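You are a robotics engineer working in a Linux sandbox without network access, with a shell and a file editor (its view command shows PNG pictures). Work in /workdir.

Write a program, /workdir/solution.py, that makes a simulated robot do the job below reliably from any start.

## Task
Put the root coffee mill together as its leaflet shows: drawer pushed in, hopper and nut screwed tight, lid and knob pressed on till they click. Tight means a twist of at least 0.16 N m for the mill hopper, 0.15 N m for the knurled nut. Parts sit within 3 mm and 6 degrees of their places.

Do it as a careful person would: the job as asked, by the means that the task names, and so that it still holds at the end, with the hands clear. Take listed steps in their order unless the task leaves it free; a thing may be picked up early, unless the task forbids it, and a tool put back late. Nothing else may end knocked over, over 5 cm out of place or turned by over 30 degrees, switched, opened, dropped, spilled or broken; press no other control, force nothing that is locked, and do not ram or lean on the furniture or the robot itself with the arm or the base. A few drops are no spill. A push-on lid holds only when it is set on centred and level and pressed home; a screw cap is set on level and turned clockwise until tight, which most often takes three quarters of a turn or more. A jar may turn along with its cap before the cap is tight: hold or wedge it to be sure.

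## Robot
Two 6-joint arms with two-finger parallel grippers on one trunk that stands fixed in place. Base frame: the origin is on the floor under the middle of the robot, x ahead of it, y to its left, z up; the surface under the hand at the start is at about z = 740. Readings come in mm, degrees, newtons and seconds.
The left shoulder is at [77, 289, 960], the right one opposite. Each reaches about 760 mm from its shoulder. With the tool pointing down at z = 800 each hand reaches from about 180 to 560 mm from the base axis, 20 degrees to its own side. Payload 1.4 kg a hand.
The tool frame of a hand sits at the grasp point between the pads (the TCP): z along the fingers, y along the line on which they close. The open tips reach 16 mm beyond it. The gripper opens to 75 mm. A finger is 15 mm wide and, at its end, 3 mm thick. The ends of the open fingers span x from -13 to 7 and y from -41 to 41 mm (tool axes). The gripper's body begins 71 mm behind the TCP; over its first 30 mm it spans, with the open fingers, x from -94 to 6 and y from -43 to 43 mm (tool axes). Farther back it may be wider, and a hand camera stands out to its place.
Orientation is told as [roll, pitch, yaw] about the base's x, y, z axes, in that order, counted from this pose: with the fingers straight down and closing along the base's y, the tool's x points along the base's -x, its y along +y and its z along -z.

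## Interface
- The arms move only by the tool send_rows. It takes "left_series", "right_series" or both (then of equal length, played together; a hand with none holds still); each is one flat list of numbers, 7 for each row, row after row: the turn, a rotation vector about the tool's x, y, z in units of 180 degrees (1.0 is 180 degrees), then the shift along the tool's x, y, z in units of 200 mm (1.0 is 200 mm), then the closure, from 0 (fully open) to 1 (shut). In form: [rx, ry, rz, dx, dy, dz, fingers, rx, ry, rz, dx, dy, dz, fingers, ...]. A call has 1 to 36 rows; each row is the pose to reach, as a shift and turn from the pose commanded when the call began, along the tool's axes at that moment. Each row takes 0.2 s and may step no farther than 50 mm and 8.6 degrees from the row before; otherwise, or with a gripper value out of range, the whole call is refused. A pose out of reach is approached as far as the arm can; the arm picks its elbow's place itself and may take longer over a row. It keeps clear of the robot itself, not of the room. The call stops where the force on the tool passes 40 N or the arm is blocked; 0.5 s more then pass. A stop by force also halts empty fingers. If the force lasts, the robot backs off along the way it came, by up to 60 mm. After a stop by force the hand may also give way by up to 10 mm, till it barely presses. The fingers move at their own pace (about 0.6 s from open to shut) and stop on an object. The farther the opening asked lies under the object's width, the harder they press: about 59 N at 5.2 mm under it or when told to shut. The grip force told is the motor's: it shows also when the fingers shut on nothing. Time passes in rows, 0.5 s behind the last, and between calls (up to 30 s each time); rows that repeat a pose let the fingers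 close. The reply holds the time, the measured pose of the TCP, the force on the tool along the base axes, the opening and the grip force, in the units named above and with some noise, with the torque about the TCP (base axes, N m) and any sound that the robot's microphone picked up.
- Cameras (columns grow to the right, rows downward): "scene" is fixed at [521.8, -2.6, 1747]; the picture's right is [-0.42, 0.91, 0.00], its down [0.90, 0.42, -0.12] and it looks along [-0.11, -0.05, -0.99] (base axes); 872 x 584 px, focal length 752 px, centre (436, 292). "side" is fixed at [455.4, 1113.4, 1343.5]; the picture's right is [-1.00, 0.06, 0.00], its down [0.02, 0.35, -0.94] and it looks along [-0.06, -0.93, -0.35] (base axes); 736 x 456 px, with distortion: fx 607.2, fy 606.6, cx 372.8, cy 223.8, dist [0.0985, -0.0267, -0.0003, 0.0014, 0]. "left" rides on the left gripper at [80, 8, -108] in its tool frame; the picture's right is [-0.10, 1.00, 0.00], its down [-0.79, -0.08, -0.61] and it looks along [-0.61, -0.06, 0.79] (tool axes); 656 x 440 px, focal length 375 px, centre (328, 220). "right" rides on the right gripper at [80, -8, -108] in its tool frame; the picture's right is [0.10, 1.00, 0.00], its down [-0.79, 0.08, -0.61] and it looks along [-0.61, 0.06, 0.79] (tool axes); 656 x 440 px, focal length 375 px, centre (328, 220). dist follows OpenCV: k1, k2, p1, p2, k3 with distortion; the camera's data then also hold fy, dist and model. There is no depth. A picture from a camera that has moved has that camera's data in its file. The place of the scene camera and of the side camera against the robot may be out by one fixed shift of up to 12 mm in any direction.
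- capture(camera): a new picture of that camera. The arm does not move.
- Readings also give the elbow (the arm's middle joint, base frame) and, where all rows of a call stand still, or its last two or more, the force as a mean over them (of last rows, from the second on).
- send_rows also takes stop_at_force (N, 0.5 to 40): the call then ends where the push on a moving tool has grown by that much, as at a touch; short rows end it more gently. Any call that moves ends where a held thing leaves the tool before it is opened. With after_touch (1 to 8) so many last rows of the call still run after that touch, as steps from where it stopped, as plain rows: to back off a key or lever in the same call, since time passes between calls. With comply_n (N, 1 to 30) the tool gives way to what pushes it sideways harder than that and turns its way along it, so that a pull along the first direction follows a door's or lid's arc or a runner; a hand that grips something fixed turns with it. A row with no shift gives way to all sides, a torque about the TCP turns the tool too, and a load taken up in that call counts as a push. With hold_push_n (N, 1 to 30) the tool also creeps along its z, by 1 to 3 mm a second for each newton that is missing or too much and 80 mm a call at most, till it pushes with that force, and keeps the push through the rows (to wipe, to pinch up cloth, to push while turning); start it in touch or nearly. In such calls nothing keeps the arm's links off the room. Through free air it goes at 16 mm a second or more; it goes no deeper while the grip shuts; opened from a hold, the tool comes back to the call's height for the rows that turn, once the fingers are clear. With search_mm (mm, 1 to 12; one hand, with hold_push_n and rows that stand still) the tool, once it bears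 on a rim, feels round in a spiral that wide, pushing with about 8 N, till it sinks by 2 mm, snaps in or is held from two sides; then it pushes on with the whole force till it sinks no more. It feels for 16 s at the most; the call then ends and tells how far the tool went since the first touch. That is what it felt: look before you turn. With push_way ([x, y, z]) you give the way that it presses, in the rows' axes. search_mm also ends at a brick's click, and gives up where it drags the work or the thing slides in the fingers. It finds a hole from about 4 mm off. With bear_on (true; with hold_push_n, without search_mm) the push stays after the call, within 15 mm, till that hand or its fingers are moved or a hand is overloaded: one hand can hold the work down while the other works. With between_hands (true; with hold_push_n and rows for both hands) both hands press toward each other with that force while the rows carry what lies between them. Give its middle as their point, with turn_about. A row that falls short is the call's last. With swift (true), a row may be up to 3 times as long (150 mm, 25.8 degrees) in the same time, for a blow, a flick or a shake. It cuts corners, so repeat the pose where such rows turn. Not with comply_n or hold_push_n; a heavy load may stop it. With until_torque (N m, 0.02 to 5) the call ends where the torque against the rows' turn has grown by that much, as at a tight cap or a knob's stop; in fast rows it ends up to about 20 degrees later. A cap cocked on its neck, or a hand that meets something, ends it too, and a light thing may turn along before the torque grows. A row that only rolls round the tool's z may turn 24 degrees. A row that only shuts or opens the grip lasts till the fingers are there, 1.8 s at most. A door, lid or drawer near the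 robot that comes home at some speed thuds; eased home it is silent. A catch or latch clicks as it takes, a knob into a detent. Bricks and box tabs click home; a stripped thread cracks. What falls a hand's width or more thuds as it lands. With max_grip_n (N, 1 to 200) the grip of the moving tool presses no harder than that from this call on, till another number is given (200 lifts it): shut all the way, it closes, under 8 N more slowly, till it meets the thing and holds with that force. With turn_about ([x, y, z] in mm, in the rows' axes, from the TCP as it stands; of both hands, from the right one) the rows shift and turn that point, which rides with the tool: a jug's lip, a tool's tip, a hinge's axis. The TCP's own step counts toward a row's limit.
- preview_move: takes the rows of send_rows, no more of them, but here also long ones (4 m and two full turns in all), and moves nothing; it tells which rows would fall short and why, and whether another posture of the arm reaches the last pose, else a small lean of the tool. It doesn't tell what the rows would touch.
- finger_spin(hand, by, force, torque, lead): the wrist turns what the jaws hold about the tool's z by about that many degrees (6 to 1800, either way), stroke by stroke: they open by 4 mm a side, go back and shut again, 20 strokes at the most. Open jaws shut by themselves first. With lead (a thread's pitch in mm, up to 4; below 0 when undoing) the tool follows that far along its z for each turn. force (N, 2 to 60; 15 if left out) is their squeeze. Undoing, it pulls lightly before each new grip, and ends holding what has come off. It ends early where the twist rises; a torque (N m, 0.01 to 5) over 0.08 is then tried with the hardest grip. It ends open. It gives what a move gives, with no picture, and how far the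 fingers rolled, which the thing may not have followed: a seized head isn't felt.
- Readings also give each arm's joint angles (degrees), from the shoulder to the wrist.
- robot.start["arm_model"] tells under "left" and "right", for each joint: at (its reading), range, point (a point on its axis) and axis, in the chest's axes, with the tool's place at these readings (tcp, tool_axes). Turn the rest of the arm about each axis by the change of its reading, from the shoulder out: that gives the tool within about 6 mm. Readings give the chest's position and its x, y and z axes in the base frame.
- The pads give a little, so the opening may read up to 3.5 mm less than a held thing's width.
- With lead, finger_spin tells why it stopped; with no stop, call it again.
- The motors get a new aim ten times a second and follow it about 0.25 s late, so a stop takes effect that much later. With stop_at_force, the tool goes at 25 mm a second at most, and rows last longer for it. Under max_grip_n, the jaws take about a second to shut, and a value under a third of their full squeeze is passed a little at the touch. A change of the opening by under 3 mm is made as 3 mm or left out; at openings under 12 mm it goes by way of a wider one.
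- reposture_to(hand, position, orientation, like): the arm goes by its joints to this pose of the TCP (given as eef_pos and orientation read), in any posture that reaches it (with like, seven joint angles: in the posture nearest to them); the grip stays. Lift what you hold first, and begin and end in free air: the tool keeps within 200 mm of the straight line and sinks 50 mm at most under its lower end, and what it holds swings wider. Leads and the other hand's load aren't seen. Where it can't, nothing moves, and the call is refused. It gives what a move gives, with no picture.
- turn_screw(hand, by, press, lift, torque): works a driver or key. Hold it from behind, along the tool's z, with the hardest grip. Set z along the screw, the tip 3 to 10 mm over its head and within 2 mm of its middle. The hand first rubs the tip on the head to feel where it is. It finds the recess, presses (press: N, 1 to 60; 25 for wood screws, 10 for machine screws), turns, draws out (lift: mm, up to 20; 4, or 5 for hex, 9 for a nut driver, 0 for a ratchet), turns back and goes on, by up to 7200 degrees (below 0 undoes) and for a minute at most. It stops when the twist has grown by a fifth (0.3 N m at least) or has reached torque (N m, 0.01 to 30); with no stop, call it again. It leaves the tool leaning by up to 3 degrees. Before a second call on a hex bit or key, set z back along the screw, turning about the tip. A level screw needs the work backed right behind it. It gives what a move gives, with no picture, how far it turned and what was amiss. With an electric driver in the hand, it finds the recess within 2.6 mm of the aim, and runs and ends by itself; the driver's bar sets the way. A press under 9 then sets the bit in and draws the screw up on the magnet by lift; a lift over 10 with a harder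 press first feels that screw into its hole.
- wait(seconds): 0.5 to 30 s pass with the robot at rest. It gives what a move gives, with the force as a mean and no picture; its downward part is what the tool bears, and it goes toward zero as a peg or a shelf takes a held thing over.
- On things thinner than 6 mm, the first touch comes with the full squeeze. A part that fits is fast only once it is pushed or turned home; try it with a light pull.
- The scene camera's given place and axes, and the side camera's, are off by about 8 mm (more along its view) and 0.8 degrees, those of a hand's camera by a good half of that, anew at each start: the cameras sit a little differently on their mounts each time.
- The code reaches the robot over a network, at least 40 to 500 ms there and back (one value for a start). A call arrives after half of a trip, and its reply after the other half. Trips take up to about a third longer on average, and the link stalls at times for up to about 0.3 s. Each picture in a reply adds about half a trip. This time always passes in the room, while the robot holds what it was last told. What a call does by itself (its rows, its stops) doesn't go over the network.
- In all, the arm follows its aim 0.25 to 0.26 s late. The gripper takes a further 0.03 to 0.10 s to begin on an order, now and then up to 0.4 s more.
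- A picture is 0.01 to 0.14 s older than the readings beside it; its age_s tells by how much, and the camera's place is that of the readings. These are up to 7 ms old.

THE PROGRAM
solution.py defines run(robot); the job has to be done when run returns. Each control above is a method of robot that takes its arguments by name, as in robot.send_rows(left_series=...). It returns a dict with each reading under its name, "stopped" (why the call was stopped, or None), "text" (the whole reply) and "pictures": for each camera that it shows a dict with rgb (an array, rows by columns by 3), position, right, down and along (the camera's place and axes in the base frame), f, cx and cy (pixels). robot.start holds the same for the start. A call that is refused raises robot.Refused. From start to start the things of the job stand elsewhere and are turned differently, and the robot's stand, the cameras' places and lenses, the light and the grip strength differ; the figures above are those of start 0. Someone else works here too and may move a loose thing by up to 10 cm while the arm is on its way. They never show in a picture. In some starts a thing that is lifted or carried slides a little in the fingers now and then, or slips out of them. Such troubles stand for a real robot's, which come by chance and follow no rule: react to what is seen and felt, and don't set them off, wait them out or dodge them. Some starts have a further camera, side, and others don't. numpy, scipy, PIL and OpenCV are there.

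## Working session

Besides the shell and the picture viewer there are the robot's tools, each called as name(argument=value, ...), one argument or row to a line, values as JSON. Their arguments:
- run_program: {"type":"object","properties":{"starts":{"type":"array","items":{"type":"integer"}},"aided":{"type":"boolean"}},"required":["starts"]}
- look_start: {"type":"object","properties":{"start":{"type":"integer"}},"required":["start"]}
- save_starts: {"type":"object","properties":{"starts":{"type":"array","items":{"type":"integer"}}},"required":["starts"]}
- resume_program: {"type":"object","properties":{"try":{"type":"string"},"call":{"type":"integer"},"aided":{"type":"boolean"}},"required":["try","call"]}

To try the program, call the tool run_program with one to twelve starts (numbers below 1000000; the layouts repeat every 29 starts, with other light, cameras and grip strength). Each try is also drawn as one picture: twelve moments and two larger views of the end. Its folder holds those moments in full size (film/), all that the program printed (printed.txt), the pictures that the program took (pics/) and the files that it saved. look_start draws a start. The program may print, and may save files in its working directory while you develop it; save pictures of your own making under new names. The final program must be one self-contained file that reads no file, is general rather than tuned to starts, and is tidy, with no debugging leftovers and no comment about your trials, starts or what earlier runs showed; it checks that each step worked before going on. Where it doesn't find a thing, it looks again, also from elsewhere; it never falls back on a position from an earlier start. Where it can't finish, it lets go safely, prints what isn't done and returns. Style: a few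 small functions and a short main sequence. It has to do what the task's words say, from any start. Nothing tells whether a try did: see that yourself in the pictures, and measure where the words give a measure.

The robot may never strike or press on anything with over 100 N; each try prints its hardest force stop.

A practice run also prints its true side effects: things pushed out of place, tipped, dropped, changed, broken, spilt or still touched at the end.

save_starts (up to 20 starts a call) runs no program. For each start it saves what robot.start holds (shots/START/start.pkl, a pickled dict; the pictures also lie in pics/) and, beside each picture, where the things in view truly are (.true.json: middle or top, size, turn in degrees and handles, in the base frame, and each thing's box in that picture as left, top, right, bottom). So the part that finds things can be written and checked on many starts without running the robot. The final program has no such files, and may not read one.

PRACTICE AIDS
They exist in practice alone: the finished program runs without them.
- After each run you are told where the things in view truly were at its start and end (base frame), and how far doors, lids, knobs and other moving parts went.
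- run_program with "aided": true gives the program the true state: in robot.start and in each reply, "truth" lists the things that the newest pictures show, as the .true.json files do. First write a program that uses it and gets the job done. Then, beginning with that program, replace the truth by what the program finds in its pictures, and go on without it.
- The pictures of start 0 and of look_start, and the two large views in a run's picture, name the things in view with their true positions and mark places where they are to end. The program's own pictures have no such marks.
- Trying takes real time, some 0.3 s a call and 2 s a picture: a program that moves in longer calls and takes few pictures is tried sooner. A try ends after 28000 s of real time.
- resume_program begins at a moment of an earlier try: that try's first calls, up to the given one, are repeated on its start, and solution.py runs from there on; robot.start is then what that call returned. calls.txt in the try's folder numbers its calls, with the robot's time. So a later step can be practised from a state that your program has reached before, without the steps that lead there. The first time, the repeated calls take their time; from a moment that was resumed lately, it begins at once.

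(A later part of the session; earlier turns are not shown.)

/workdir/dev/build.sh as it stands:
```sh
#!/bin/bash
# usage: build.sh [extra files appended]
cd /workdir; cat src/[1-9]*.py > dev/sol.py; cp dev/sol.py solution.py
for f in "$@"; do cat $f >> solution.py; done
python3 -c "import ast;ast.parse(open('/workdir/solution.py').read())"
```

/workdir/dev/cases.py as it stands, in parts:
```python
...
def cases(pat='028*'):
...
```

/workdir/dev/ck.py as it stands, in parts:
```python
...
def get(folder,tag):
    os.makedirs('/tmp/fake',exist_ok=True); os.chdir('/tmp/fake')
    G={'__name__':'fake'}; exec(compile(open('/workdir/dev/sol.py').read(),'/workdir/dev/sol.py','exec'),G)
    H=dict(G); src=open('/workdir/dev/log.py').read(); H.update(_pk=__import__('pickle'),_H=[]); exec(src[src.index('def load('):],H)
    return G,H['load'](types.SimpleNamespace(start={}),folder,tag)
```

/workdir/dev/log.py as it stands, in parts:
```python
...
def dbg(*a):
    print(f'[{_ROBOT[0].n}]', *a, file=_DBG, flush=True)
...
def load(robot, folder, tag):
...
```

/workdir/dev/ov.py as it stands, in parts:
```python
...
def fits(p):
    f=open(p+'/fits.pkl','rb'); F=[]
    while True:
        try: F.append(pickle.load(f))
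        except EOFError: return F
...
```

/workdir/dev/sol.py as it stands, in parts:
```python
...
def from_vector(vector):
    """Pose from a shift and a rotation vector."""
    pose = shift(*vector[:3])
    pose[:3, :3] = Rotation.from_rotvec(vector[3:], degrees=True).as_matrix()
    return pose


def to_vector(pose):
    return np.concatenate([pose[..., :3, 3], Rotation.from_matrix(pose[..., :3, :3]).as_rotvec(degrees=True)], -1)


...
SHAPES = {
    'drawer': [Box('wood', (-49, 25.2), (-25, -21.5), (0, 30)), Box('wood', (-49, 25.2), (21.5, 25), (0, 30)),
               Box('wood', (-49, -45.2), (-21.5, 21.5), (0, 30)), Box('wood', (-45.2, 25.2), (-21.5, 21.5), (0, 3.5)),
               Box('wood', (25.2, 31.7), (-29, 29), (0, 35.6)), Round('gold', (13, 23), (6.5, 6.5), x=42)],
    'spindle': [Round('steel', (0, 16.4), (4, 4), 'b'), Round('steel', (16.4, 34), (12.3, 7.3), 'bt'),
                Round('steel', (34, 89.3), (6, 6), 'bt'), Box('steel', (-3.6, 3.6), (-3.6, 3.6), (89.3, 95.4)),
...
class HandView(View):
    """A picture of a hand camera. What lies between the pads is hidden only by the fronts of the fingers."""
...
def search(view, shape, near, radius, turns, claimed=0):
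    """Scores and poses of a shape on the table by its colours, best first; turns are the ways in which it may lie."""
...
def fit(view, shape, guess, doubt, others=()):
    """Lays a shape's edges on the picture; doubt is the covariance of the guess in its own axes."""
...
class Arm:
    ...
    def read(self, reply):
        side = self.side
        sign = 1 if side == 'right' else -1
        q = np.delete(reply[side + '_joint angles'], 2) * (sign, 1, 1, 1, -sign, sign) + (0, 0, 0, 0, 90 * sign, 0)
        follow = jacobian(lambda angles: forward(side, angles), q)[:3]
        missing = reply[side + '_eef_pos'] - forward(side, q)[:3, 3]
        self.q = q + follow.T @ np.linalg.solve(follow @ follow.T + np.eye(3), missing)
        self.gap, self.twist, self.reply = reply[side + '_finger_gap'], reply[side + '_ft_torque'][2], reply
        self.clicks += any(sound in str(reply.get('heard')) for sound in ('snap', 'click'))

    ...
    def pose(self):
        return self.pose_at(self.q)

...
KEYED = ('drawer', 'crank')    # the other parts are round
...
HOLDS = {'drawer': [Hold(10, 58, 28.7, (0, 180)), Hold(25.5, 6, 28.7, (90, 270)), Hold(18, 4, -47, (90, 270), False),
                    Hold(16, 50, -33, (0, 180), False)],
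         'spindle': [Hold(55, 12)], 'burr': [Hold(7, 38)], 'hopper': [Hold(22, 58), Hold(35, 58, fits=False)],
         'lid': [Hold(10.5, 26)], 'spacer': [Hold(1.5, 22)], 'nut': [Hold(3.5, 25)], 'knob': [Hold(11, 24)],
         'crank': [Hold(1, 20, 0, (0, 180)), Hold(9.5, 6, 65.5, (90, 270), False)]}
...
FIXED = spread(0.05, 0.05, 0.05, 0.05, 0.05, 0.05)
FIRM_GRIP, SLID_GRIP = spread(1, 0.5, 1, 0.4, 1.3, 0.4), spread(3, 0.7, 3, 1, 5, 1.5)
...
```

```bash
cd /workdir; awk '/STEP set_crank/,/STEP screw_nut/' runs/045_start20/dbg.txt | grep "AT\|SQUARE\|LEAN\|lower\|TROUBLE\|SLID\|CARRY" | cut -c1-130 | awk 'NR<45 || NR>85'
```

```text
[372]    SQUARE 4.619877856639192
[372] CARRY crank right pitch 23 23 cost 1.3 tip 1 SEAT
[387] t=1192 lower crank
[388]    AT [  1.2   3.2 185.3] [ 0.5 -0.6] yaw 94.9 gap 19.3 lag [ 0.  -0.2 -0.3  0.1  0.  -0. ]
[389]    AT [  1.2   3.5 185.7] [ 0.6 -0.7] yaw 95.0 gap 19.3 lag [ 0.  -0.2 -0.3  0.1  0.  -0. ]
[391]    AT [ -1.1   0.3 183. ] [0.2 0.1] yaw 94.8 gap 19.3 lag [ 0.   0.1  0.2 -0.1  0.   0.2]
[392]    AT [ -1.1   0.5 183.1] [0.2 0.1] yaw 94.8 gap 19.3 lag [ 0.   0.1  0.2 -0.1  0.   0.2]
[393]    AT [ -1.1   0.6 183.2] [0.3 0.1] yaw 94.9 gap 19.3 lag [ 0.   0.1  0.2 -0.1  0.   0.2]
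[395]    AT [ -0.4   1.8 173.4] [-0.  -0.5] yaw 94.6 gap 19.3 lag [-0.  -0.1  0.  -0.3  0.1  0.1]
[397]    AT [ -0.1  -1.7 174.5] [0.1 0.1] yaw 94.7 gap 19.3 lag [-0.1 -0.3  0.4 -0.1  0.1 -0. ]
[399]    AT [  1.6   1.6 170.9] [-0.3 -0.6] yaw 94.6 gap 19.3 lag [-0.  -0.2 -0.3  0.   0.  -0.1]
[401]    AT [  0.4   1.  174.4] [-0.  -0.2] yaw 94.6 gap 19.3 lag [ 0.   0.1 -0.2  0.   0.1 -0.1]
[403]    AT [  0.1   0.1 174.4] [0.2 0.2] yaw 94.7 gap 19.3 lag [-0.1  0.2 -0.5  0.3  0.1  0. ]
[405]    AT [  0.4  -0.  162.6] [0.1 0.2] yaw 94.7 gap 19.3 lag [ 0.   0.2 -0.3  0.3  0.   0. ]
[407]    AT [ -0.1   0.2 161.6] [0.3 0.6] yaw 94.6 gap 19.3 lag [ 0.   0.9 -0.1 -0.1 -0.1 -0.1]
[407]    LEAN
[409]    AT [  0.    1.4 161.5] [0.4 0.4] yaw 94.7 gap 19.3 lag [ 0.1  1.9  1.1  1.7 -0.3  0.1]
[411]    AT [ -0.3  -0.2 168.1] [-0.1 -0. ] yaw 94.6 gap 19.3 lag [-0.  -0.   0.3 -0.2  0.   0. ]
[413]    AT [ -0.8  -0.6 161.4] [0.5 0.6] yaw 94.7 gap 19.3 lag [-0.1  0.7  0.2 -0.3  0.   0.1]
[413]    LEAN
[415]   SLID 0.42 0.49 [-1.5 -2.5  1.4 -1.9  1.9  0.2]
[415]    AT [ -0.7   4.3 163.5] [-0.  -2.6] yaw 94.7 gap 19.3 lag [-0.   2.   0.8  1.9 -0.3  0. ]
[417]    AT [  0.5   3.4 166.4] [-0.3 -0.8] yaw 94.7 gap 19.3 lag [ 0.  -0.1 -0.3 -0.2  0.1  0.2]
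[419]    AT [  0.3   3.3 164. ] [-0.  -1.3] yaw 99.3 gap 19.3 lag [-0.  -0.1  0.  -0.5  0.5 -0.1]
[421]    AT [  0.6   3.1 163.8] [-0.3 -1. ] yaw 99.3 gap 19.3 lag [-0.  -0.1 -0.1 -0.4  0.3 -0.2]
[423]    AT [  0.8   2.9 166.6] [-0.4 -0.5] yaw 99.4 gap 19.3 lag [ 0.   0.2 -0.3 -0.3 -0.  -0.1]
[425]    AT [  0.    2.8 166.3] [-0.3 -0.8] yaw 99.3 gap 19.3 lag [ 0.  -0.1  0.2 -0.6  0.1 -0.1]
[427]    AT [  0.1   2.9 164.8] [-0.3 -0.5] yaw 99.5 gap 19.3 lag [ 0.1  0.  -0.3 -0.3  0.1  0.1]
[430]    AT [ -0.1   2.9 163.6] [ 0.  -0.1] yaw 99.5 gap 19.3 lag [ 0.2  1.   0.4 -1.5  0.   0. ]
[430]    LEAN
[432]    AT [ -0.2   3.  163.6] [-0.1 -0.4] yaw 99.6 gap 19.3 lag [ 0.   1.4  2.   1.1 -0.5  0.1]
[434]    AT [ -1.    2.9 167. ] [-0.2 -1. ] yaw 99.5 gap 19.3 lag [ 0.1 -0.1 -0.  -0.4  0.2  0.1]
[436]    AT [  1.1   3.  166.5] [-0.3 -0.4] yaw 90.0 gap 19.3 lag [ 0.1  0.1 -0.2 -0.3 -0.2  0.3]
[438]    AT [  0.9   3.  166.3] [-0.3 -0.3] yaw 89.8 gap 19.3 lag [ 0.   0.1 -0.1 -0.3 -0.1  0.1]
[440]    AT [  1.    2.9 166.5] [-0.3 -0.7] yaw 89.6 gap 19.3 lag [-0.  -0.1  0.3 -0.6 -0.  -0. ]
[442]    AT [  0.5   3.2 163.7] [-0.1 -0.5] yaw 89.5 gap 19.3 lag [-0.  -0.1 -0.3 -0.   0.  -0. ]
[444]    AT [  0.8   2.9 165. ] [-0.1 -0.4] yaw 89.6 gap 19.3 lag [-0.   0.1 -0.2 -0.2  0.1 -0. ]
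[447]    AT [  0.6   3.7 162.5] [0.2 0.5] yaw 89.5 gap 19.3 lag [ 0.   1.3 -0.3 -0.5  0.1 -0. ]
[447]    LEAN
[449]    AT [  0.9   4.  156.4] [ 0.  -0.6] yaw 89.7 gap 19.3 lag [-0.   1.   1.3  2.3 -0.4  0. ]
[451]    AT [  0.7   3.9 156.4] [0.2 0.2] yaw 89.7 gap 19.3 lag [-0.1  1.   0.6 -1.5  0.3  0.1]
[453]    AT [  0.1   3.  163.7] [ 0.1 -0.8] yaw 89.6 gap 19.3 lag [-0.   0.1  0.  -0.5  0.1  0.1]
[455]    AT [ -0.2   3.1 163.6] [ 0.4 -0.5] yaw 93.9 gap 19.3 lag [ 0.   0.3  0.1 -0.4  0.4 -0.2]
[457]    AT [ -0.2   3.  163.6] [ 0.2 -0.5] yaw 94.1 gap 19.3 lag [ 0.   0.1  0.2 -0.5  0.2 -0.1]
[567]    AT [ -0.3   0.5 154. ] [ 0.2 -0.7] yaw 89.4 gap 19.3 lag [-0.2 -0.2  0.4 -0.5  0.3 -0.1]
[569]    AT [ -0.6   0.6 154.6] [0.4 0.4] yaw 89.6 gap 19.3 lag [ 0.   0.4  0.7 -1.   0.3  0. ]
```

```bash
cd /workdir; sed -n 12,40p dev/ov.py; grep "^\[4[01][0-9]\]\|^\[44[79]\]" runs/045_start20/dbg.txt | grep "fit crank\|wide\|SLID" | cut -c1-120; rm -f /tmp/a.png; OMP_NUM_THREADS=1 python3 dev/ov.py 045_start20 409 413 415 417 449 451 -kcrank -z -w520 -c3 2>&1 | tail -3; ls /tmp/a.png
```

```text
    for x in a[1:]:
        if x.isdigit(): ns.append(int(x))
        elif ':' in x: lo,hi=map(int,x.split(':')); ns+=[n for n in range(lo,min(hi+1,len(L))) if L[n][2]['pictures']]
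        else: ns+=sorted({f['n'] for f in F if x in('all',f['name'])})
    z=float(opt.get('z') or 1)
    for n in ns:
        im=cv2.imdecode(np.frombuffer(list(L[n][2]['pictures'].values())[0]['rgb'],np.uint8),1); h,w=im.shape[:2]
        cx,cy=map(int,opt['c'].split(',')) if 'c' in opt else (w/2,h/2)
        W,H=(int(opt['w']),int(opt['w'])) if 'w' in opt else (656,440)
        M=np.array([[z,0,W/2-z*cx],[0,z,H/2-z*cy]]); im=cv2.warpAffine(im,M,(W,H),flags=cv2.INTER_CUBIC); k=0
        for f in F:
            if f['n']==n and f['count'] and 'n' not in opt:
                for px,col in list(zip(f['px'],((255,128,0),(0,255,0) if f['name']=='mill' else (255,0,255))))[0 if 'g' in opt else 1:]:
                    for u in px*z+M[:,2]:
                        if 0<=u[0]<W-1 and 0<=u[1]<H-1: im[int(round(u[1])),int(round(u[0]))]=col
                k+=1; cv2.putText(im,f"{f['name']} {f['support']:.2f}",(3,14+14*k),0,0.45,(0,255,255),1)
        cv2.putText(im,str(n),(3,14),0,0.5,(255,255,255),1); ims.append(im)
    rd.sheet(ims,int(opt.get('k') or min(len(ims),3)),scale=float(opt.get('s') or 1),bgr=True)
[401]   fit crank s=0.44 n=242 d=[ 0.8 -0.1 -0.7  0.  -0.3  0.1]
[401]   (wide) 0.44 0.47 [ 3.1  2.7 -3.   1.  -0.4 -0.3]
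[403]   fit crank s=0.47 n=242 d=[ 1.   0.1 -0.9  0.1 -0.4  0.1]
[405]   fit crank s=0.46 n=242 d=[ 1.1  0.2 -0.8  0.1 -0.5  0.1]
[407]   fit crank s=0.44 n=242 d=[ 0.8 -0.1 -0.7  0.  -0.4  0.1]
[409]   fit crank s=0.43 n=242 d=[ 0.8 -0.2 -0.6  0.  -0.4  0.1]
[409]   (wide) 0.43 0.47 [ 3.4  3.  -3.2  1.2 -0.5 -0.2]
[411]   fit crank s=0.47 n=242 d=[ 1.   0.1 -0.7  0.1 -0.5  0.1]
[413]   fit crank s=0.47 n=242 d=[ 1.   0.1 -0.8  0.1 -0.5  0.2]
[415]   fit crank s=0.49 n=237 d=[-1.5 -2.5  1.4 -1.9  1.9  0.2]
[415]   SLID 0.42 0.49 [-1.5 -2.5  1.4 -1.9  1.9  0.2]
[417]   fit crank s=0.51 n=238 d=[-0.1 -0.2  0.1  0.   0.  -0.1]
[419]   fit crank s=0.47 n=237 d=[-0.1 -0.3  0.2 -0.   0.  -0.1]
[447]   fit crank s=0.45 n=237 d=[-0.1 -0.3  0.2  0.1 -0.   0. ]
[449]   fit crank s=0.44 n=230 d=[-0.2 -0.2  0.4 -0.2  0.2  0.2]
[449]   (wide) 0.44 0.49 [ 2.8  1.4 -1.5  1.1 -2.4 -0.4]
    cx,cy=map(int,opt['c'].split(',')) if 'c' in opt else (w/2,h/2)
    ^^^^^
ValueError: not enough values to unpack (expected 2, got 1)ls: cannot access '/tmp/a.png': No such file or directory
```

```bash
cd /workdir; rm -f /tmp/a.png; OMP_NUM_THREADS=1 python3 dev/ov.py 045_start20 409 413 415 449 -k2 -z2.6 -w640 -c328,215 2>&1 | tail -3; ls /tmp/a.png
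```

```text
/tmp/a.png
```

View /tmp/a.png

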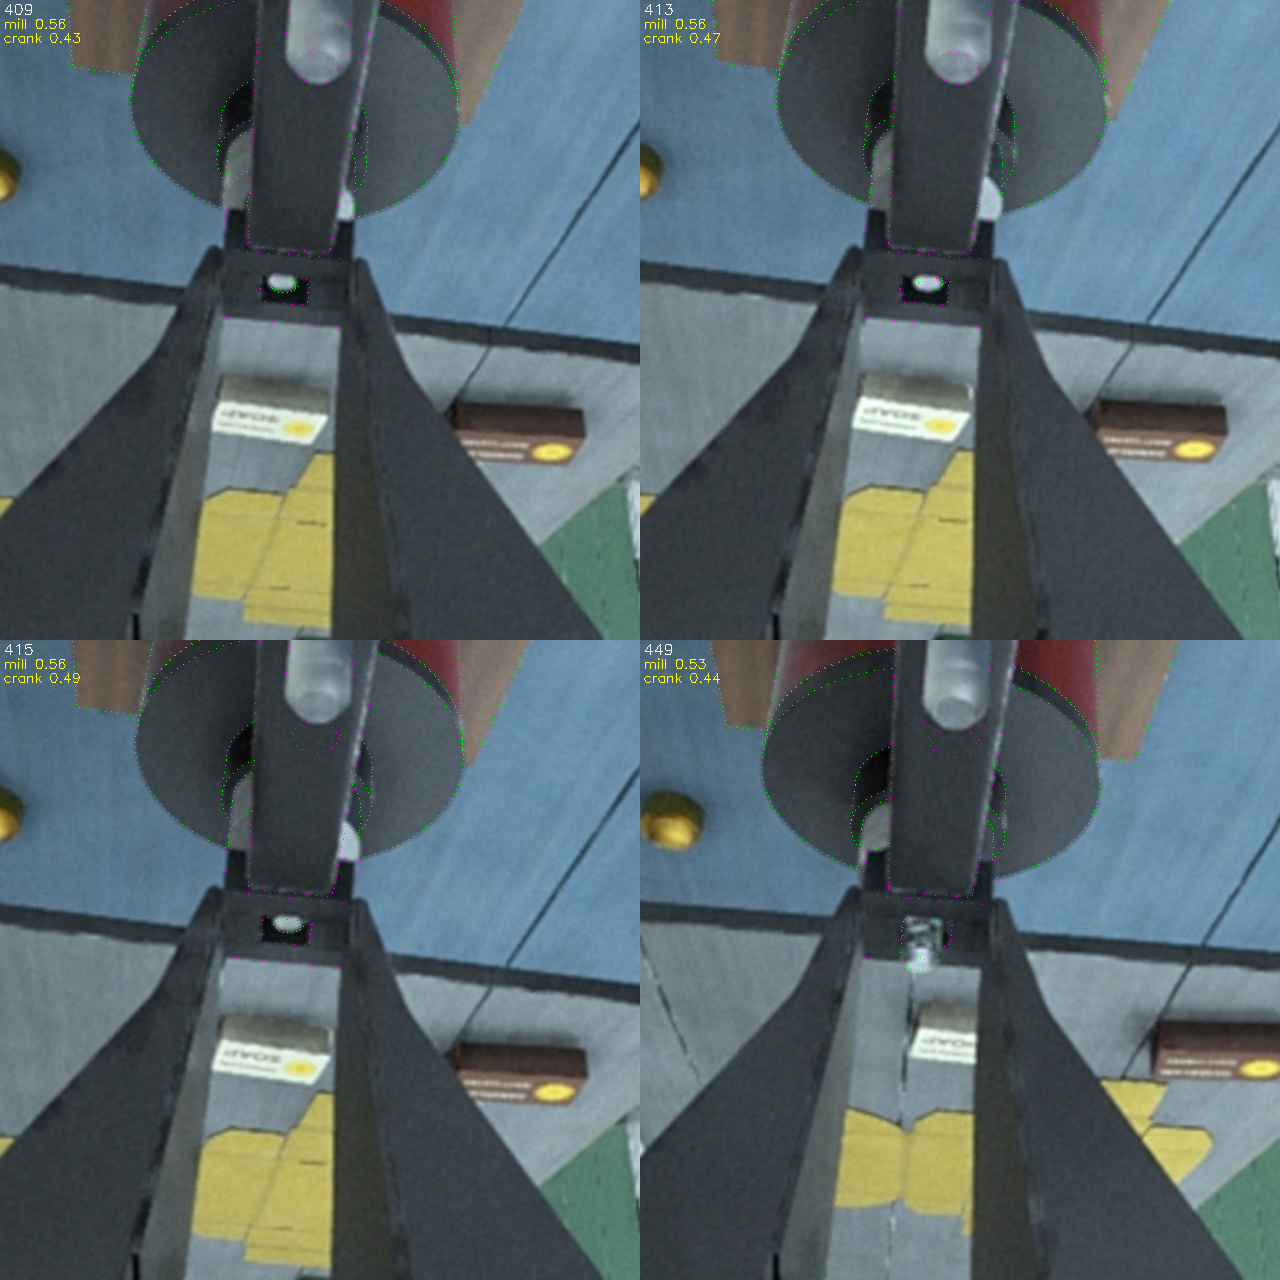

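```bash
cd /workdir; cat > /tmp/t.py <<'EOF'
import glob,re
for f in sorted(glob.glob('/workdir/runs/0[34]*_start*/dbg.txt')):
    if int(f.split('/')[-2][:3])<33: continue
    hist=[]; name=None; lines=open(f).read().split('\n'); held=False; step=''
    for i,l in enumerate(lines):
        if re.search(r' take$| reach ',l): hist=[]; step='take'
        if ' lower ' in l: step='lower'
        if 'LEAN' in l: step='lean'
        m=re.search(r'fit (\w+) s=([\d.]+) n=(\d+)',l)
        if m and m[1]!='mill': name=m[1]; hist.append(float(m[2])); cnt=m[3]
        if 'SLID' in l:
            nxt=[re.search(r's=([\d.]+)',x)[1] for x in lines[i+1:i+14] if f'fit {name} ' in x][:3]
            print(f.split('/')[-2],name,step,'n',cnt,hist[-4:-1],l.strip(),nxt)
EOF
python3 /tmp/t.py | cut -c1-200
```

```text
034_start2 burr lower n 221 [0.49, 0.51, 0.43] [167]   SLID 0.42 0.49 [ 1.5 -2.2 -0.8  0.5  0.3  0. ] ['0.45', '0.43', '0.46']
034_start2 burr lower n 139 [0.46, 0.48, 0.45] [178]   SLID 0.45 0.52 [-1.4  0.9  0.7 -0.9  0.2 -0. ] ['0.56', '0.52']
034_start2 hopper lower n 333 [0.58, 0.59, 0.58] [206]   SLID 0.16 0.60 [-1.  -0.4 -4.7 -0.6 -0.9 -0. ] ['0.64', '0.56', '0.58']
034_start2 knob lower n 44 [0.63, 0.64, 0.58] [809]   SLID 0.61 0.68 [-0.9 -1.5  1.4 -0.4  0.5 -0. ] ['0.74', '0.72', '0.70']
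034_start7 hopper lower n 166 [0.55, 0.63, 0.64] [153]   SLID 0.44 0.60 [ 0.8 -0.2  0.2  0.7  1.7  0. ] ['0.60', '0.64', '0.69']
034_start7 knob take n 48 [0.38, 0.35] [900]   SLID 0.32 0.40 [-0.8 -0.9  0.3 -6.4  6.4  0. ] ['0.37', '0.35', '0.39']
034_start7 knob lower n 54 [0.4, 0.37, 0.35] [905]   SLID 0.32 0.39 [-3.4 -1.   2.3 -0.4  1.1 -0. ] ['0.36', '0.35', '0.41']
034_start7 knob lower n 51 [0.39, 0.36, 0.35] [910]   SLID 0.35 0.41 [-5.2 -1.7  3.4 -0.6  0.6  0. ] ['0.42', '0.37', '0.42']
034_start7 knob lean n 50 [0.37, 0.34, 0.54] [923]   SLID 0.30 0.42 [  4.    1.9  -9.5   3.7 -11.1  -0. ] ['0.45']
034_start7 knob lean n 44 [0.34, 0.54, 0.42] [925]   SLID 0.11 0.45 [ 11.8   3.   -1.3   4.9 -19.7   0.1] []
035_start18 drawer take n 40 [0.66, 0.66, 0.65] [83]   SLID 0.41 0.79 [ 2.9 -3.8 -5.9  1.9  2.3 -0.9] []
035_start25 knob take n 44 [0.55, 0.51] [565]   SLID 0.44 0.77 [-3.9 -3.6  3.7 -1.4  1.5  0. ] ['0.67', '0.66']
035_start7 drawer take n 461 [0.59, 0.56] [28]   SLID 0.09 0.62 [  0.1  -2.8 -23.1   0.5   1.   -2.3] ['0.63', '0.59', '0.60']
035_start7 spindle take n 248 [0.59, 0.58] [70]   SLID 0.41 0.48 [ 0.5 -1.   0.8  0.1 -1.3 -0. ] ['0.48', '0.48', '0.44']
035_start9 burr lower n 217 [0.42, 0.42, 0.42] [142]   SLID 0.42 0.48 [ 2.9  2.1 -1.7  0.9 -0.6 -0. ] ['0.42', '0.47', '0.47']
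035_start9 hopper take n 184 [0.45, 0.61] [168]   SLID 0.40 0.51 [-0.5  0.6 -0.4  0.2  1.4  0. ] ['0.60', '0.19', '0.24']
035_start9 hopper take n 361 [0.45, 0.62, 0.49] [196]   SLID 0.18 0.54 [ -4.6   1.5 -12.9  -0.   -1.3  -0. ] ['0.54', '0.61', '0.61']
035_start9 crank lower n 278 [0.41, 0.39, 0.45] [371]   SLID 0.44 0.51 [ 3.1  2.7 -2.3  3.2 -4.5  0.4] ['0.51', '0.50', '0.49']
035_start9 crank lower n 270 [0.49, 0.5, 0.48] [382]   SLID 0.44 0.51 [-2.2 -1.1  2.  -0.6  1.4  0.2] ['0.51']
035_start9 knob lower n 53 [0.58, 0.57, 0.5] [672]   SLID 0.51 0.65 [-2.4  2.   1.3 -1.1 -1.1 -0. ] []
036_start12 spindle take n 152 [0.55, 0.51, 0.46] [2199]   SLID 0.35 0.46 [ 4.1  1.4 -2.2 -0.  -0.8 -0.6] ['0.47', '0.44', '0.44']
036_start26 knob take n 52 [0.55, 0.5] [81]   SLID 0.52 0.68 [-3.4 -2.9  2.7 -0.4  1.2 -0. ] ['0.53']
036_start26 spindle take n 229 [0.47, 0.41, 0.29] [1362]   SLID 0.42 0.48 [ 2.  -2.4  1.   0.3  0.3  0. ] ['0.47', '0.46', '0.51']
036_start27 knob take n 52 [0.67, 0.6, 0.55] [65]   SLID 0.52 0.66 [-2.4 -0.9  1.3 -0.3 -0.6 -0. ] []
036_start27 spindle take n 151 [0.5, 0.52] [819]   SLID 0.31 0.39 [ 4.1 -0.8 -0.2 -0.2 -1.9 -0.6] ['0.35', '0.39', '0.38']
036_start3 knob take n 37 [0.36, 0.33] [77]   SLID 0.34 0.48 [ 10.2   6.9 -11.5  10.5 -16.9   0.1] ['0.49', '0.71']
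036_start3 knob take n 34 [0.33, 0.48, 0.49] [81]   SLID 0.54 0.71 [ 1.   0.1  0.4  0.9 -3.9 -0. ] []
036_start3 knob take n 44 [0.36, 0.3] [186]   SLID 0.27 0.42 [-1.2 -0.3  0.1 -6.5  7.4 -0.1] ['0.48']
036_start3 knob take n 49 [0.36, 0.3, 0.42] [188]   SLID 0.30 0.48 [ 0.6  1.1 -2.5 -1.2  6.3 -0.1] []
036_start3 drawer take n 140 [0.55, 0.55] [834]   SLID 0.46 0.57 [ 0.4  0.6 -2.6  4.8 -0.2  0.4] ['0.60']
037_start13 drawer take n 341 [0.55, 0.58, 0.59] [50]   SLID 0.31 0.56 [-1.5  1.4 -2.3  3.1  2.8  0.3] ['0.58', '0.56']
037_start14 spindle lower n 242 [0.49, 0.43, 0.41] [111]   SLID 0.31 0.43 [-0.4  0.7 -2.1  0.6 -1.5 -0. ] ['0.43', '0.44', '0.46']
037_start14 crank lower n 230 [0.48, 0.5, 0.42] [340]   SLID 0.40 0.48 [-1.5  0.7  0.5  0.9  0.7 -1.4] ['0.51', '0.53', '0.53']
037_start18 knob lower n 44 [0.6, 0.67, 0.62] [701]   SLID 0.57 0.70 [-2.1 -0.6  1.6 -0.3  1.2 -0. ] ['0.70', '0.72', '0.74']
037_start19 knob lower n 45 [0.56, 0.5, 0.62] [1145]   SLID 0.57 0.75 [-2.6  0.5  2.4  0.5  3.1  0. ] []
037_start26 spacer take n 110 [0.67, 0.46] [339]   SLID 0.47 0.62 [-1.8 -3.9  1.1 -0.8  0.2  0. ] ['0.56', '0.56', '0.57']
037_start5 burr lower n 191 [0.48, 0.46, 0.46] [127]   SLID 0.39 0.46 [ 4.3  1.2 -2.5  0.4 -1.6 -0. ] ['0.45', '0.46', '0.47']
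037_start8 crank lower n 245 [0.53, 0.52, 0.54] [508]   SLID 0.47 0.55 [ 0.6  0.3 -0.5  0.3 -0.1 -0.4] ['0.57', '0.56', '0.54']
038_start10 crank lower n 239 [0.63, 0.6, 0.6] [283]   SLID 0.55 0.63 [ 1.7 -1.2 -1.3 -0.2 -1.1 -0.5] ['0.55', '0.59', '0.60']
038_start10 knob lower n 44 [0.49, 0.64, 0.57] [532]   SLID 0.51 0.66 [-2.  -0.3  2.7 -0.2 -0.3  0. ] ['0.69', '0.61', '0.62']
038_start11 burr lower n 247 [0.6, 0.64, 0.49] [95]   SLID 0.49 0.55 [ 0.7 -1.3  0.2 -3.9 -2.9 -0. ] ['0.51', '0.51', '0.48']
038_start16 spindle lower n 216 [0.42, 0.43, 0.42] [79]   SLID 0.33 0.44 [ 1.1 -1.1 -0.3 -0.1 -0.2 -0. ] ['0.51']
038_start16 burr lower n 206 [0.47, 0.44, 0.57] [99]   SLID 0.46 0.53 [ 4.   1.7  0.3  0.  -1.1 -0. ] ['0.53', '0.50', '0.51']
038_start16 knob lower n 42 [0.55, 0.72, 0.51] [526]   SLID 0.54 0.74 [-2.6 -1.1  1.8 -0.6  1.7  0. ] ['0.73', '0.69', '0.68']
038_start17 knob lower n 44 [0.74, 0.75, 0.73] [580]   SLID 0.65 0.77 [-2.1 -0.5  2.3 -0.1  1.  -0. ] []
038_start18 spacer lower n 110 [0.59, 0.6, 0.62] [339]   SLID 0.52 0.61 [ 1.7 -0.4 -0.6  1.6 -5.  -0. ] ['0.63', '0.55']
038_start18 spacer lower n 96 [0.6, 0.62, 0.61] [341]   SLID 0.42 0.63 [-1.  -0.4  0.2 -2.1  5.8 -0. ] ['0.55', '0.58']
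038_start20 lid lean n 324 [0.58, 0.55, 0.57] [310]   SLID 0.46 0.53 [-1.3  0.3 -0.1 -2.9  4.5 -0. ] ['0.51', '0.53', '0.61']
038_start21 burr lower n 233 [0.51, 0.48, 0.45] [131]   SLID 0.44 0.50 [ 0.2  1.  -5.2  0.7  0.5  0. ] ['0.50', '0.50', '0.50']
038_start23 spindle take n 239 [0.63, 0.65] [192]   SLID 0.14 0.52 [ -1.   -0.2 -15.5  -0.1  -0.2   0. ] ['0.51', '0.48', '0.48']
038_start23 crank lower n 232 [0.5, 0.46, 0.48] [475]   SLID 0.46 0.53 [ 2.3  0.5 -0.9  0.1 -0.2  0.8] ['0.53', '0.51', '0.51']
041_start20 spindle lean n 218 [0.44, 0.44, 0.41] [109]   SLID 0.32 0.42 [ 1.1  1.6  0.4  0.6 -1.4 -0. ] ['0.43', '0.47']
041_start20 crank lean n 237 [0.42, 0.46, 0.42] [420]   SLID 0.42 0.48 [-0.  -1.8  0.2 -0.9 -0.4 -0.2] ['0.53']
041_start22 hopper take n 352 [0.53] [190]   SLID 0.22 0.55 [  0.2   1.8 -24.8   1.3   0.3   0. ] ['0.55', '0.61', '0.61']
041_start22 crank lower n 122 [0.51, 0.46, 0.34] [449]   SLID 0.36 0.48 [-4.9 -0.1 -0.9  0.1 11.2 -0.8] ['0.54']
041_start22 knob lower n 43 [0.56, 0.58, 0.55] [795]   SLID 0.56 0.75 [-2.8 -1.6  1.8 -0.8  1.9 -0. ] ['0.69', '0.68', '0.69']
041_start22 knob lean n 51 [0.65, 0.53, 0.71] [821]   SLID 0.64 0.77 [-1.2 -0.8  1.1  0.1 -0.8 -0. ] ['0.74', '0.68', '0.74']
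041_start28 knob lower n 45 [0.35, 0.43, 0.4] [791]   SLID 0.42 0.56 [-2.4 -0.8  1.9 -0.9  1.7  0. ] ['0.54', '0.54', '0.49']
041_start44 knob lower n 54 [0.55, 0.52, 0.72] [609]   SLID 0.71 0.82 [-2.5 -0.3  1.2 -0.5  0.6 -0. ] ['0.76', '0.78', '0.79']
041_start53 spindle take n 252 [] [80]   SLID 0.16 0.51 [ -2.2  -0.3 -23.1   0.2   0.3  -0. ] ['0.52', '0.47', '0.46']
041_start56 drawer take n 257 [0.56, 0.57, 0.64] [55]   SLID 0.48 0.54 [-1.3 -1.  -2.1 -3.   4.   0.2] ['0.69']
041_start56 spindle lower n 238 [0.45, 0.47] [81]   SLID 0.46 0.52 [ 0.7 -0.7  0.   0.2 -0.4  0. ] ['0.53', '0.53', '0.51']
041_start56 knob lower n 45 [0.68, 0.52, 0.57] [618]   SLID 0.53 0.69 [-1.6  2.1  1.1  1.1  0.4  0. ] ['0.63', '0.58', '0.63']
041_start60 hopper lower n 333 [0.63, 0.61, 0.61] [260]   SLID 0.16 0.60 [-0.1 -0.5 -4.8 -0.2 -0.7 -0. ] ['0.63', '0.62', '0.59']
041_start60 crank lower n 227 [0.51, 0.49, 0.45] [487]   SLID 0.39 0.46 [ 3.2  1.3 -2.3 -0.4 -0.7  1.1] ['0.48', '0.50']
041_start67 knob lower n 54 [0.62, 0.61, 0.47] [645]   SLID 0.52 0.68 [-0.4  2.3  0.6 -1.1 -2.3  0. ] []
045_start20 drawer take n 346 [0.61, 0.56, 0.57] [70]   SLID 0.27 0.58 [-1.7  1.2 -4.   3.8  4.2  0.1] ['0.59', '0.56', '0.57']
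045_start20 crank lean n 237 [0.43, 0.47, 0.47] [415]   SLID 0.42 0.49 [-1.5 -2.5  1.4 -1.9  1.9  0.2] ['0.51', '0.47', '0.46']
045_start20 crank lean n 236 [0.47, 0.48, 0.49] [487]   SLID 0.41 0.47 [-0.5 -0.6  0.7 -2.6  2.3  0.3] ['0.48', '0.48', '0.46']
045_start20 crank lean n 237 [0.46, 0.4, 0.44] [500]   SLID 0.32 0.43 [ 0.9  1.6 -0.2 -5.2  2.3 -0.1] ['0.42', '0.43']
045_start20 crank lean n 195 [0.42, 0.43, 0.46] [508]   SLID 0.33 0.42 [ -1.6  -3.2 -10.9 -14.7  16.6  -1.2] []
045_start20 knob lower n 45 [0.71, 0.53] [842]   SLID 0.57 0.73 [-2.  -0.9  1.7 -0.9  2.1  0. ] ['0.73', '0.75', '0.74']
045_start41 spacer lower n 109 [0.48] [397]   SLID 0.49 0.59 [ 2.5  1.2 -1.  -0.3 -0.3  0. ] ['0.57', '0.55', '0.55']
045_start56 knob lower n 44 [0.61, 0.52] [571]   SLID 0.52 0.68 [-2.4  2.8  2.2  1.5  0.9  0. ] ['0.69', '0.64', '0.71']
045_start63 hopper take n 351 [0.62] [199]   SLID 0.52 0.61 [-2.3 -1.4 -1.6  0.1  0.6 -0. ] ['0.65', '0.65', '0.65']
045_start64 drawer take n 79 [0.68, 0.68, 0.66] [58]   SLID 0.44 0.68 [-2.2  2.6 -2.5  7.3  7.  -0.1] ['0.54']
045_start64 crank lower n 241 [0.44, 0.5, 0.47] [351]   SLID 0.46 0.54 [-1.4  0.5  1.1  1.3  0.2  0.2] ['0.55', '0.53']
045_start64 knob lower n 54 [0.59, 0.55, 0.66] [594]   SLID 0.43 0.61 [ 0.1  0.2 -0.1  1.5 -4.2  0. ] []
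045_start7 spindle take n 255 [] [89]   SLID 0.12 0.49 [ -3.9   1.  -22.    0.4   0.8  -0. ] ['0.48', '0.47', '0.47']
045_start7 burr lower n 131 [0.53, 0.54, 0.55] [135]   SLID 0.42 0.49 [-2.4 -0.1  1.   0.2  0.5 -0. ] ['0.54', '0.62']
045_start7 crank lower n 255 [0.59] [475]   SLID 0.52 0.61 [ 2.8  0.4 -1.5  1.9 -4.  -0.4] ['0.61']
045_start74 burr lower n 42 [0.54, 0.51, 0.52] [153]   SLID 0.44 0.56 [-2.7 -1.2 -2.7 -3.9  6.5  0.1] ['0.31']
045_start83 crank lower n 252 [0.65] [337]   SLID 0.42 0.61 [ 0.5 -0.2 -0.5 -4.6  4.8 -0.3] ['0.61', '0.63', '0.67']
045_start83 knob take n 52 [] [551]   SLID 0.60 0.75 [-1.9 -2.7  1.9 -1.4  1.2 -0. ] ['0.61', '0.62']
045_start83 knob lower n 45 [0.64, 0.68, 0.69] [563]   SLID 0.50 0.71 [ 2.8  0.9 -1.5  1.  -3.1  0. ] []
045_start86 knob lower n 43 [0.43, 0.47, 0.43] [605]   SLID 0.55 0.74 [-1.9 -0.8  1.8 -1.   3.3 -0. ] ['0.57', '0.57']
```

```bash
cd /workdir; export OMP_NUM_THREADS=1; cat dev/ck.py; python3 - <<'EOF'
import json,glob
for f in glob.glob('/workdir/shots/0/pics/*scene.true.json')[:1]:
    d=json.load(open(f)); 
    for t in (d if isinstance(d,list) else d.get('things',d)): 
        if any(k in str(t)[:60] for k in ('knob','crank','nut','spacer','burr','lid','hopper')): print(str(t)[:230])
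EOF
cat > /tmp/t.py <<'EOF'
import sys,glob,re; sys.path.insert(0,'/workdir/dev'); import ck,rd,ov,cv2,numpy as np
np.set_printoptions(precision=2,suppress=True,linewidth=190)
from sol import *
name=sys.argv[1]; cases=[]
for p in sorted(glob.glob('/workdir/runs/045_*')):
    rn=p.split('/')[-1]; G,h=ck.get(rn,'1'); L=rd.load(p,False); F=ov.fits(p); lines=open(p+'/dbg.txt').read()
    m=re.search(r'\[(\d+)\] t=\d+ lower '+name,lines); n0=int(m[1]); k=0
    for f in F:
        if f['name']==name and n0<f['n']<n0+9 and k<3:
            o=L[f['n']][2]; side=list(o['pictures'])[0]; pc=dict(o['pictures'][side]); pc['rgb']=cv2.imdecode(np.frombuffer(pc['rgb'],np.uint8),1)[...,::-1]
            if o[side+'_finger_gap']>HOLDS[name][0].width+1: continue
            v=HandView(pc,h.arms[side=='right'].mount,o[side+'_finger_gap']); v.pose=f['view']
            if k==0: rel=inv(f['view'])@f['guess']
            cases.append((rn,v,f['view']@rel)); k+=1
import pickle; pickle.dump(cases,open(f'/tmp/cases_{name}.pkl','wb'))
def test(shape,show=False):
    R=[]
    for rn,v,g in cases:
        tool=v.pose@inv(v.mount); ih=inv(tool)@g
        follow=to_vector(inv(ih)@np.array([from_vector(s) for s in np.eye(6)])@ih).T; follow[5]*=name in KEYED
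        fs=[fit(v,shape,g,follow@s@follow.T+FIXED) for s in (FIRM_GRIP,SLID_GRIP)]
        ray=(v.pose-g)[:3,3]; ray/=norm(ray); R.append([fs[0].support,fs[1].support,(fs[0].pose-g)[:3,3]@ray,(fs[1].pose-g)[:3,3]@ray])
    R=np.array(R); return R.mean(0),R[:,3].std(),np.median(R[:,3])
print(len(cases))
for s in (1,1.015,1.03,1.045):
    sh=[replace(x,radius=tuple(s*r for r in x.radius)) if isinstance(x,Round) else x for x in SHAPES[name]]
    print(s,*test(sh))
EOF
dev/build.sh; for n in knob; do python3 /tmp/t.py $n; done
```

```text
"""ck.get(folder, tag) -> G, hands from a checkpoint with the current sol.py"""
import os,types,sys,glob
def get(folder,tag):
    os.makedirs('/tmp/fake',exist_ok=True); os.chdir('/tmp/fake')
    G={'__name__':'fake'}; exec(compile(open('/workdir/dev/sol.py').read(),'/workdir/dev/sol.py','exec'),G)
    H=dict(G); src=open('/workdir/dev/log.py').read(); H.update(_pk=__import__('pickle'),_H=[]); exec(src[src.index('def load('):],H)
    return G,H['load'](types.SimpleNamespace(start={}),folder,tag)
{'name': 'burr spindle', 'centre': [376.0, -180.0, 794.0], 'size': [25.0, 25.0, 103.0], 'yaw': -166.0, 'tilt': 0, 'foot_top_z': [742.0, 845.0], 'box': [357, 205, 377, 231]}
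{'name': 'ring burr', 'centre': [597.0, -118.0, 748.0], 'size': [38.0, 38.0, 16.0], 'yaw': 80.0, 'tilt': 0, 'foot_top_z': [740.0, 756.0], 'box': [322, 378, 352, 407]}
{'name': 'spacer ring', 'centre': [425.0, 39.0, 744.0], 'size': [22.0, 22.0, 9.0], 'yaw': -42.0, 'tilt': 0, 'foot_top_z': [740.0, 749.0], 'box': [492, 317, 509, 334]}
{'name': 'mill crank', 'centre': [332.0, 39.0, 753.0], 'size': [84.0, 20.0, 26.0], 'yaw': 14.0, 'tilt': 0, 'foot_top_z': [740.0, 765.0], 'box': [519, 231, 542, 294]}
{'name': 'mill hopper', 'centre': [651.0, -40.0, 765.0], 'size': [58.0, 58.0, 50.0], 'yaw': -172.0, 'tilt': 0, 'foot_top_z': [740.0, 790.0], 'box': [347, 433, 396, 483]}
{'name': 'hopper lid', 'centre': [403.0, -62.0, 749.0], 'size': [58.0, 58.0, 18.0], 'yaw': -170.0, 'tilt': 0, 'foot_top_z': [740.0, 758.0], 'box': [417, 257, 460, 300]}
{'name': 'knurled nut', 'centre': [280.0, -126.0, 748.0], 'size': [25.0, 25.0, 17.0], 'yaw': 88.0, 'tilt': 0, 'foot_top_z': [740.0, 757.0], 'box': [427, 168, 444, 188]}
{'name': 'crank knob', 'centre': [581.0, 102.0, 754.0], 'size': [25.0, 25.0, 29.0], 'yaw': -159.0, 'tilt': 0, 'foot_top_z': [740.0, 769.0], 'box': [485, 444, 504, 464]}Traceback (most recent call last):
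  File "/tmp/t.py", line 11, in <module>
    if o[side+'_finger_gap']>HOLDS[name][0].width+1: continue
       ~^^^^^^^^^^^^^^^^^^^^
KeyError: 'right_finger_gap'
```

```bash
cd /workdir; export OMP_NUM_THREADS=1; python3 - <<'EOF'
s=open('/tmp/t.py').read()
s=s.replace("            if o[side+'_finger_gap']>","            o=next(L[j][2] for j in range(f['n'],0,-1) if side+'_finger_gap' in L[j][2])\n            if o[side+'_finger_gap']>")
open('/tmp/t.py','w').write(s)
EOF
for n in knob burr spacer nut; do echo $n; python3 /tmp/t.py $n; done
```

```text
knob
36
1 [0.63 0.7  0.42 1.59] 1.3546157311641887 1.944658086721303
1.015 [0.67 0.72 0.25 0.72] 1.180709317247307 0.9869586007874438
1.03 [ 0.68  0.71  0.06 -0.07] 1.332115506607698 0.13155314134101842
1.045 [ 0.66  0.69 -0.17 -0.62] 1.0214188434839302 -0.5192156306553921
burr
36
1 [ 0.49  0.49 -1.03 -1.58] 1.224682427988376 -1.9071051939033423
1.015 [ 0.45  0.48 -1.72 -3.05] 1.5896656502478212 -3.391055008122817
1.03 [ 0.38  0.45 -1.92 -4.6 ] 1.8925190836633021 -5.190639916327298
1.045 [ 0.35  0.44 -0.75 -5.23] 2.7591043454863176 -6.587048369202865
spacer
36
1 [0.62 0.64 0.11 0.11] 1.0724325583625622 0.3324181657605689
1.015 [ 0.58  0.6  -0.35 -0.95] 1.0721669873279953 -0.8085424411274774
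1.03 [ 0.52  0.56 -0.6  -1.9 ] 1.0883699523580999 -1.6439593286207312
1.045 [ 0.47  0.52 -0.62 -2.6 ] 1.2322229942620768 -2.3526651161367536
nut
36
1 [0.59 0.6  0.04 0.02] 0.9515818395736335 0.24941252172922934
1.015 [ 0.57  0.6  -0.68 -1.43] 0.9582568116936496 -1.3336780257426462
1.03 [ 0.51  0.58 -1.14 -2.79] 0.9755996941540608 -2.86430743994515
1.045 [ 0.43  0.54 -1.2  -4.11] 1.1094175460172055 -4.1993897412655805
```

```bash
cd /workdir; export OMP_NUM_THREADS=1; python3 - <<'EOF'
s=open('/tmp/t.py').read()
s=s[:s.index('for s in (1,1.015')]+'''
S=SHAPES[name]
if name=='burr':
    for r,hl,z in ((18.9,14.9,16),(18.7,14.9,16),(18.5,14.9,16),(18.7,14.5,16),(18.7,15.3,16),(18.7,14.9,15.6),(18.7,14.9,16.4)):
        print(r,hl,z,*test([replace(S[0],radius=(r,r),hole=hl,z=(0,z))]))
elif name=='crank':
    print(*test(S))
    for w,t in ((6.0,6.9),(6.4,6.9),(6.2,6.5),(6.2,7.3)):
        print(w,t,*test(S[:4]+[replace(S[4],y=(-w,w),z=(7.8-t,t))]+S[5:]))
else:
    for s in (0.985,1,1.015):
        print(s,*test([replace(x,radius=tuple(s*r for r in x.radius)) if isinstance(x,Round) else x for x in S]))
'''
open('/tmp/t.py','w').write(s)
EOF
(for n in burr lid; do echo $n; python3 /tmp/t.py $n; done > /tmp/o1.txt &); for n in crank hopper spindle; do echo $n; python3 /tmp/t.py $n; done; sleep 5; cat /tmp/o1.txt
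```

```text
crank
35
[ 0.55  0.58 -0.09 -0.62] 1.044602589953108 -0.8177700183907035
6.0 6.9 [0.52 0.54 0.42 0.89] 1.3177951528516056 0.7065794044163154
6.4 6.9 [ 0.53  0.56 -0.39 -1.56] 1.2435841216182881 -1.640635615897815
6.2 6.5 [ 0.55  0.58 -0.04 -0.43] 1.0990615128298173 -0.37039134760558734
6.2 7.3 [ 0.55  0.59 -0.27 -0.51] 1.1971768393173017 -0.34113598624121855
hopper
36
0.985 [0.58 0.58 1.06 1.02] 0.7138332979517232 0.8387956349398104
1 [0.65 0.65 0.09 0.06] 0.5066325615457611 0.006698369544271119
1.015 [ 0.57  0.57 -0.65 -0.75] 0.7411869354198997 -0.8787585266757061
spindle
36
0.985 [ 0.43  0.44 -0.03  0.54] 0.7441690886742963 0.6183551197733557
1 [ 0.45  0.46 -0.28 -0.29] 0.6193496050813585 -0.11577087653419005
1.015 [ 0.45  0.46 -0.58 -0.82] 0.680888502870512 -0.7341058670194162
burr
36
18.9 14.9 16 [ 0.49  0.49 -1.03 -1.58] 1.224682427988376 -1.9071051939033423
18.7 14.9 16 [ 0.48  0.48 -0.48 -0.82] 1.079297815203832 -1.0193158294932316
18.5 14.9 16 [ 0.45  0.46 -0.07 -0.02] 0.9409288018723947 -0.19677858165071635
18.7 14.5 16 [ 0.44  0.45 -0.12 -0.01] 1.4555166019648604 -0.35634497642082325
18.7 15.3 16 [ 0.43  0.43 -0.89 -1.73] 0.8391862692853757 -1.8059127136545272
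18.7 14.9 15.6 [ 0.51  0.52 -0.14 -0.  ] 1.30676143733114 -0.2586295243094182
18.7 14.9 16.4 [ 0.46  0.47 -0.39 -1.07] 1.4060676559098022 -1.407988838189489
lid
36
0.985 [0.6  0.61 1.47 1.58] 0.2913468177176426 1.5154188272154814
1 [ 0.61  0.61 -0.41 -0.44] 0.33439963575878584 -0.416457364353504
1.015 [ 0.57  0.58 -2.23 -2.47] 0.39577759088614006 -2.446936076137537
```

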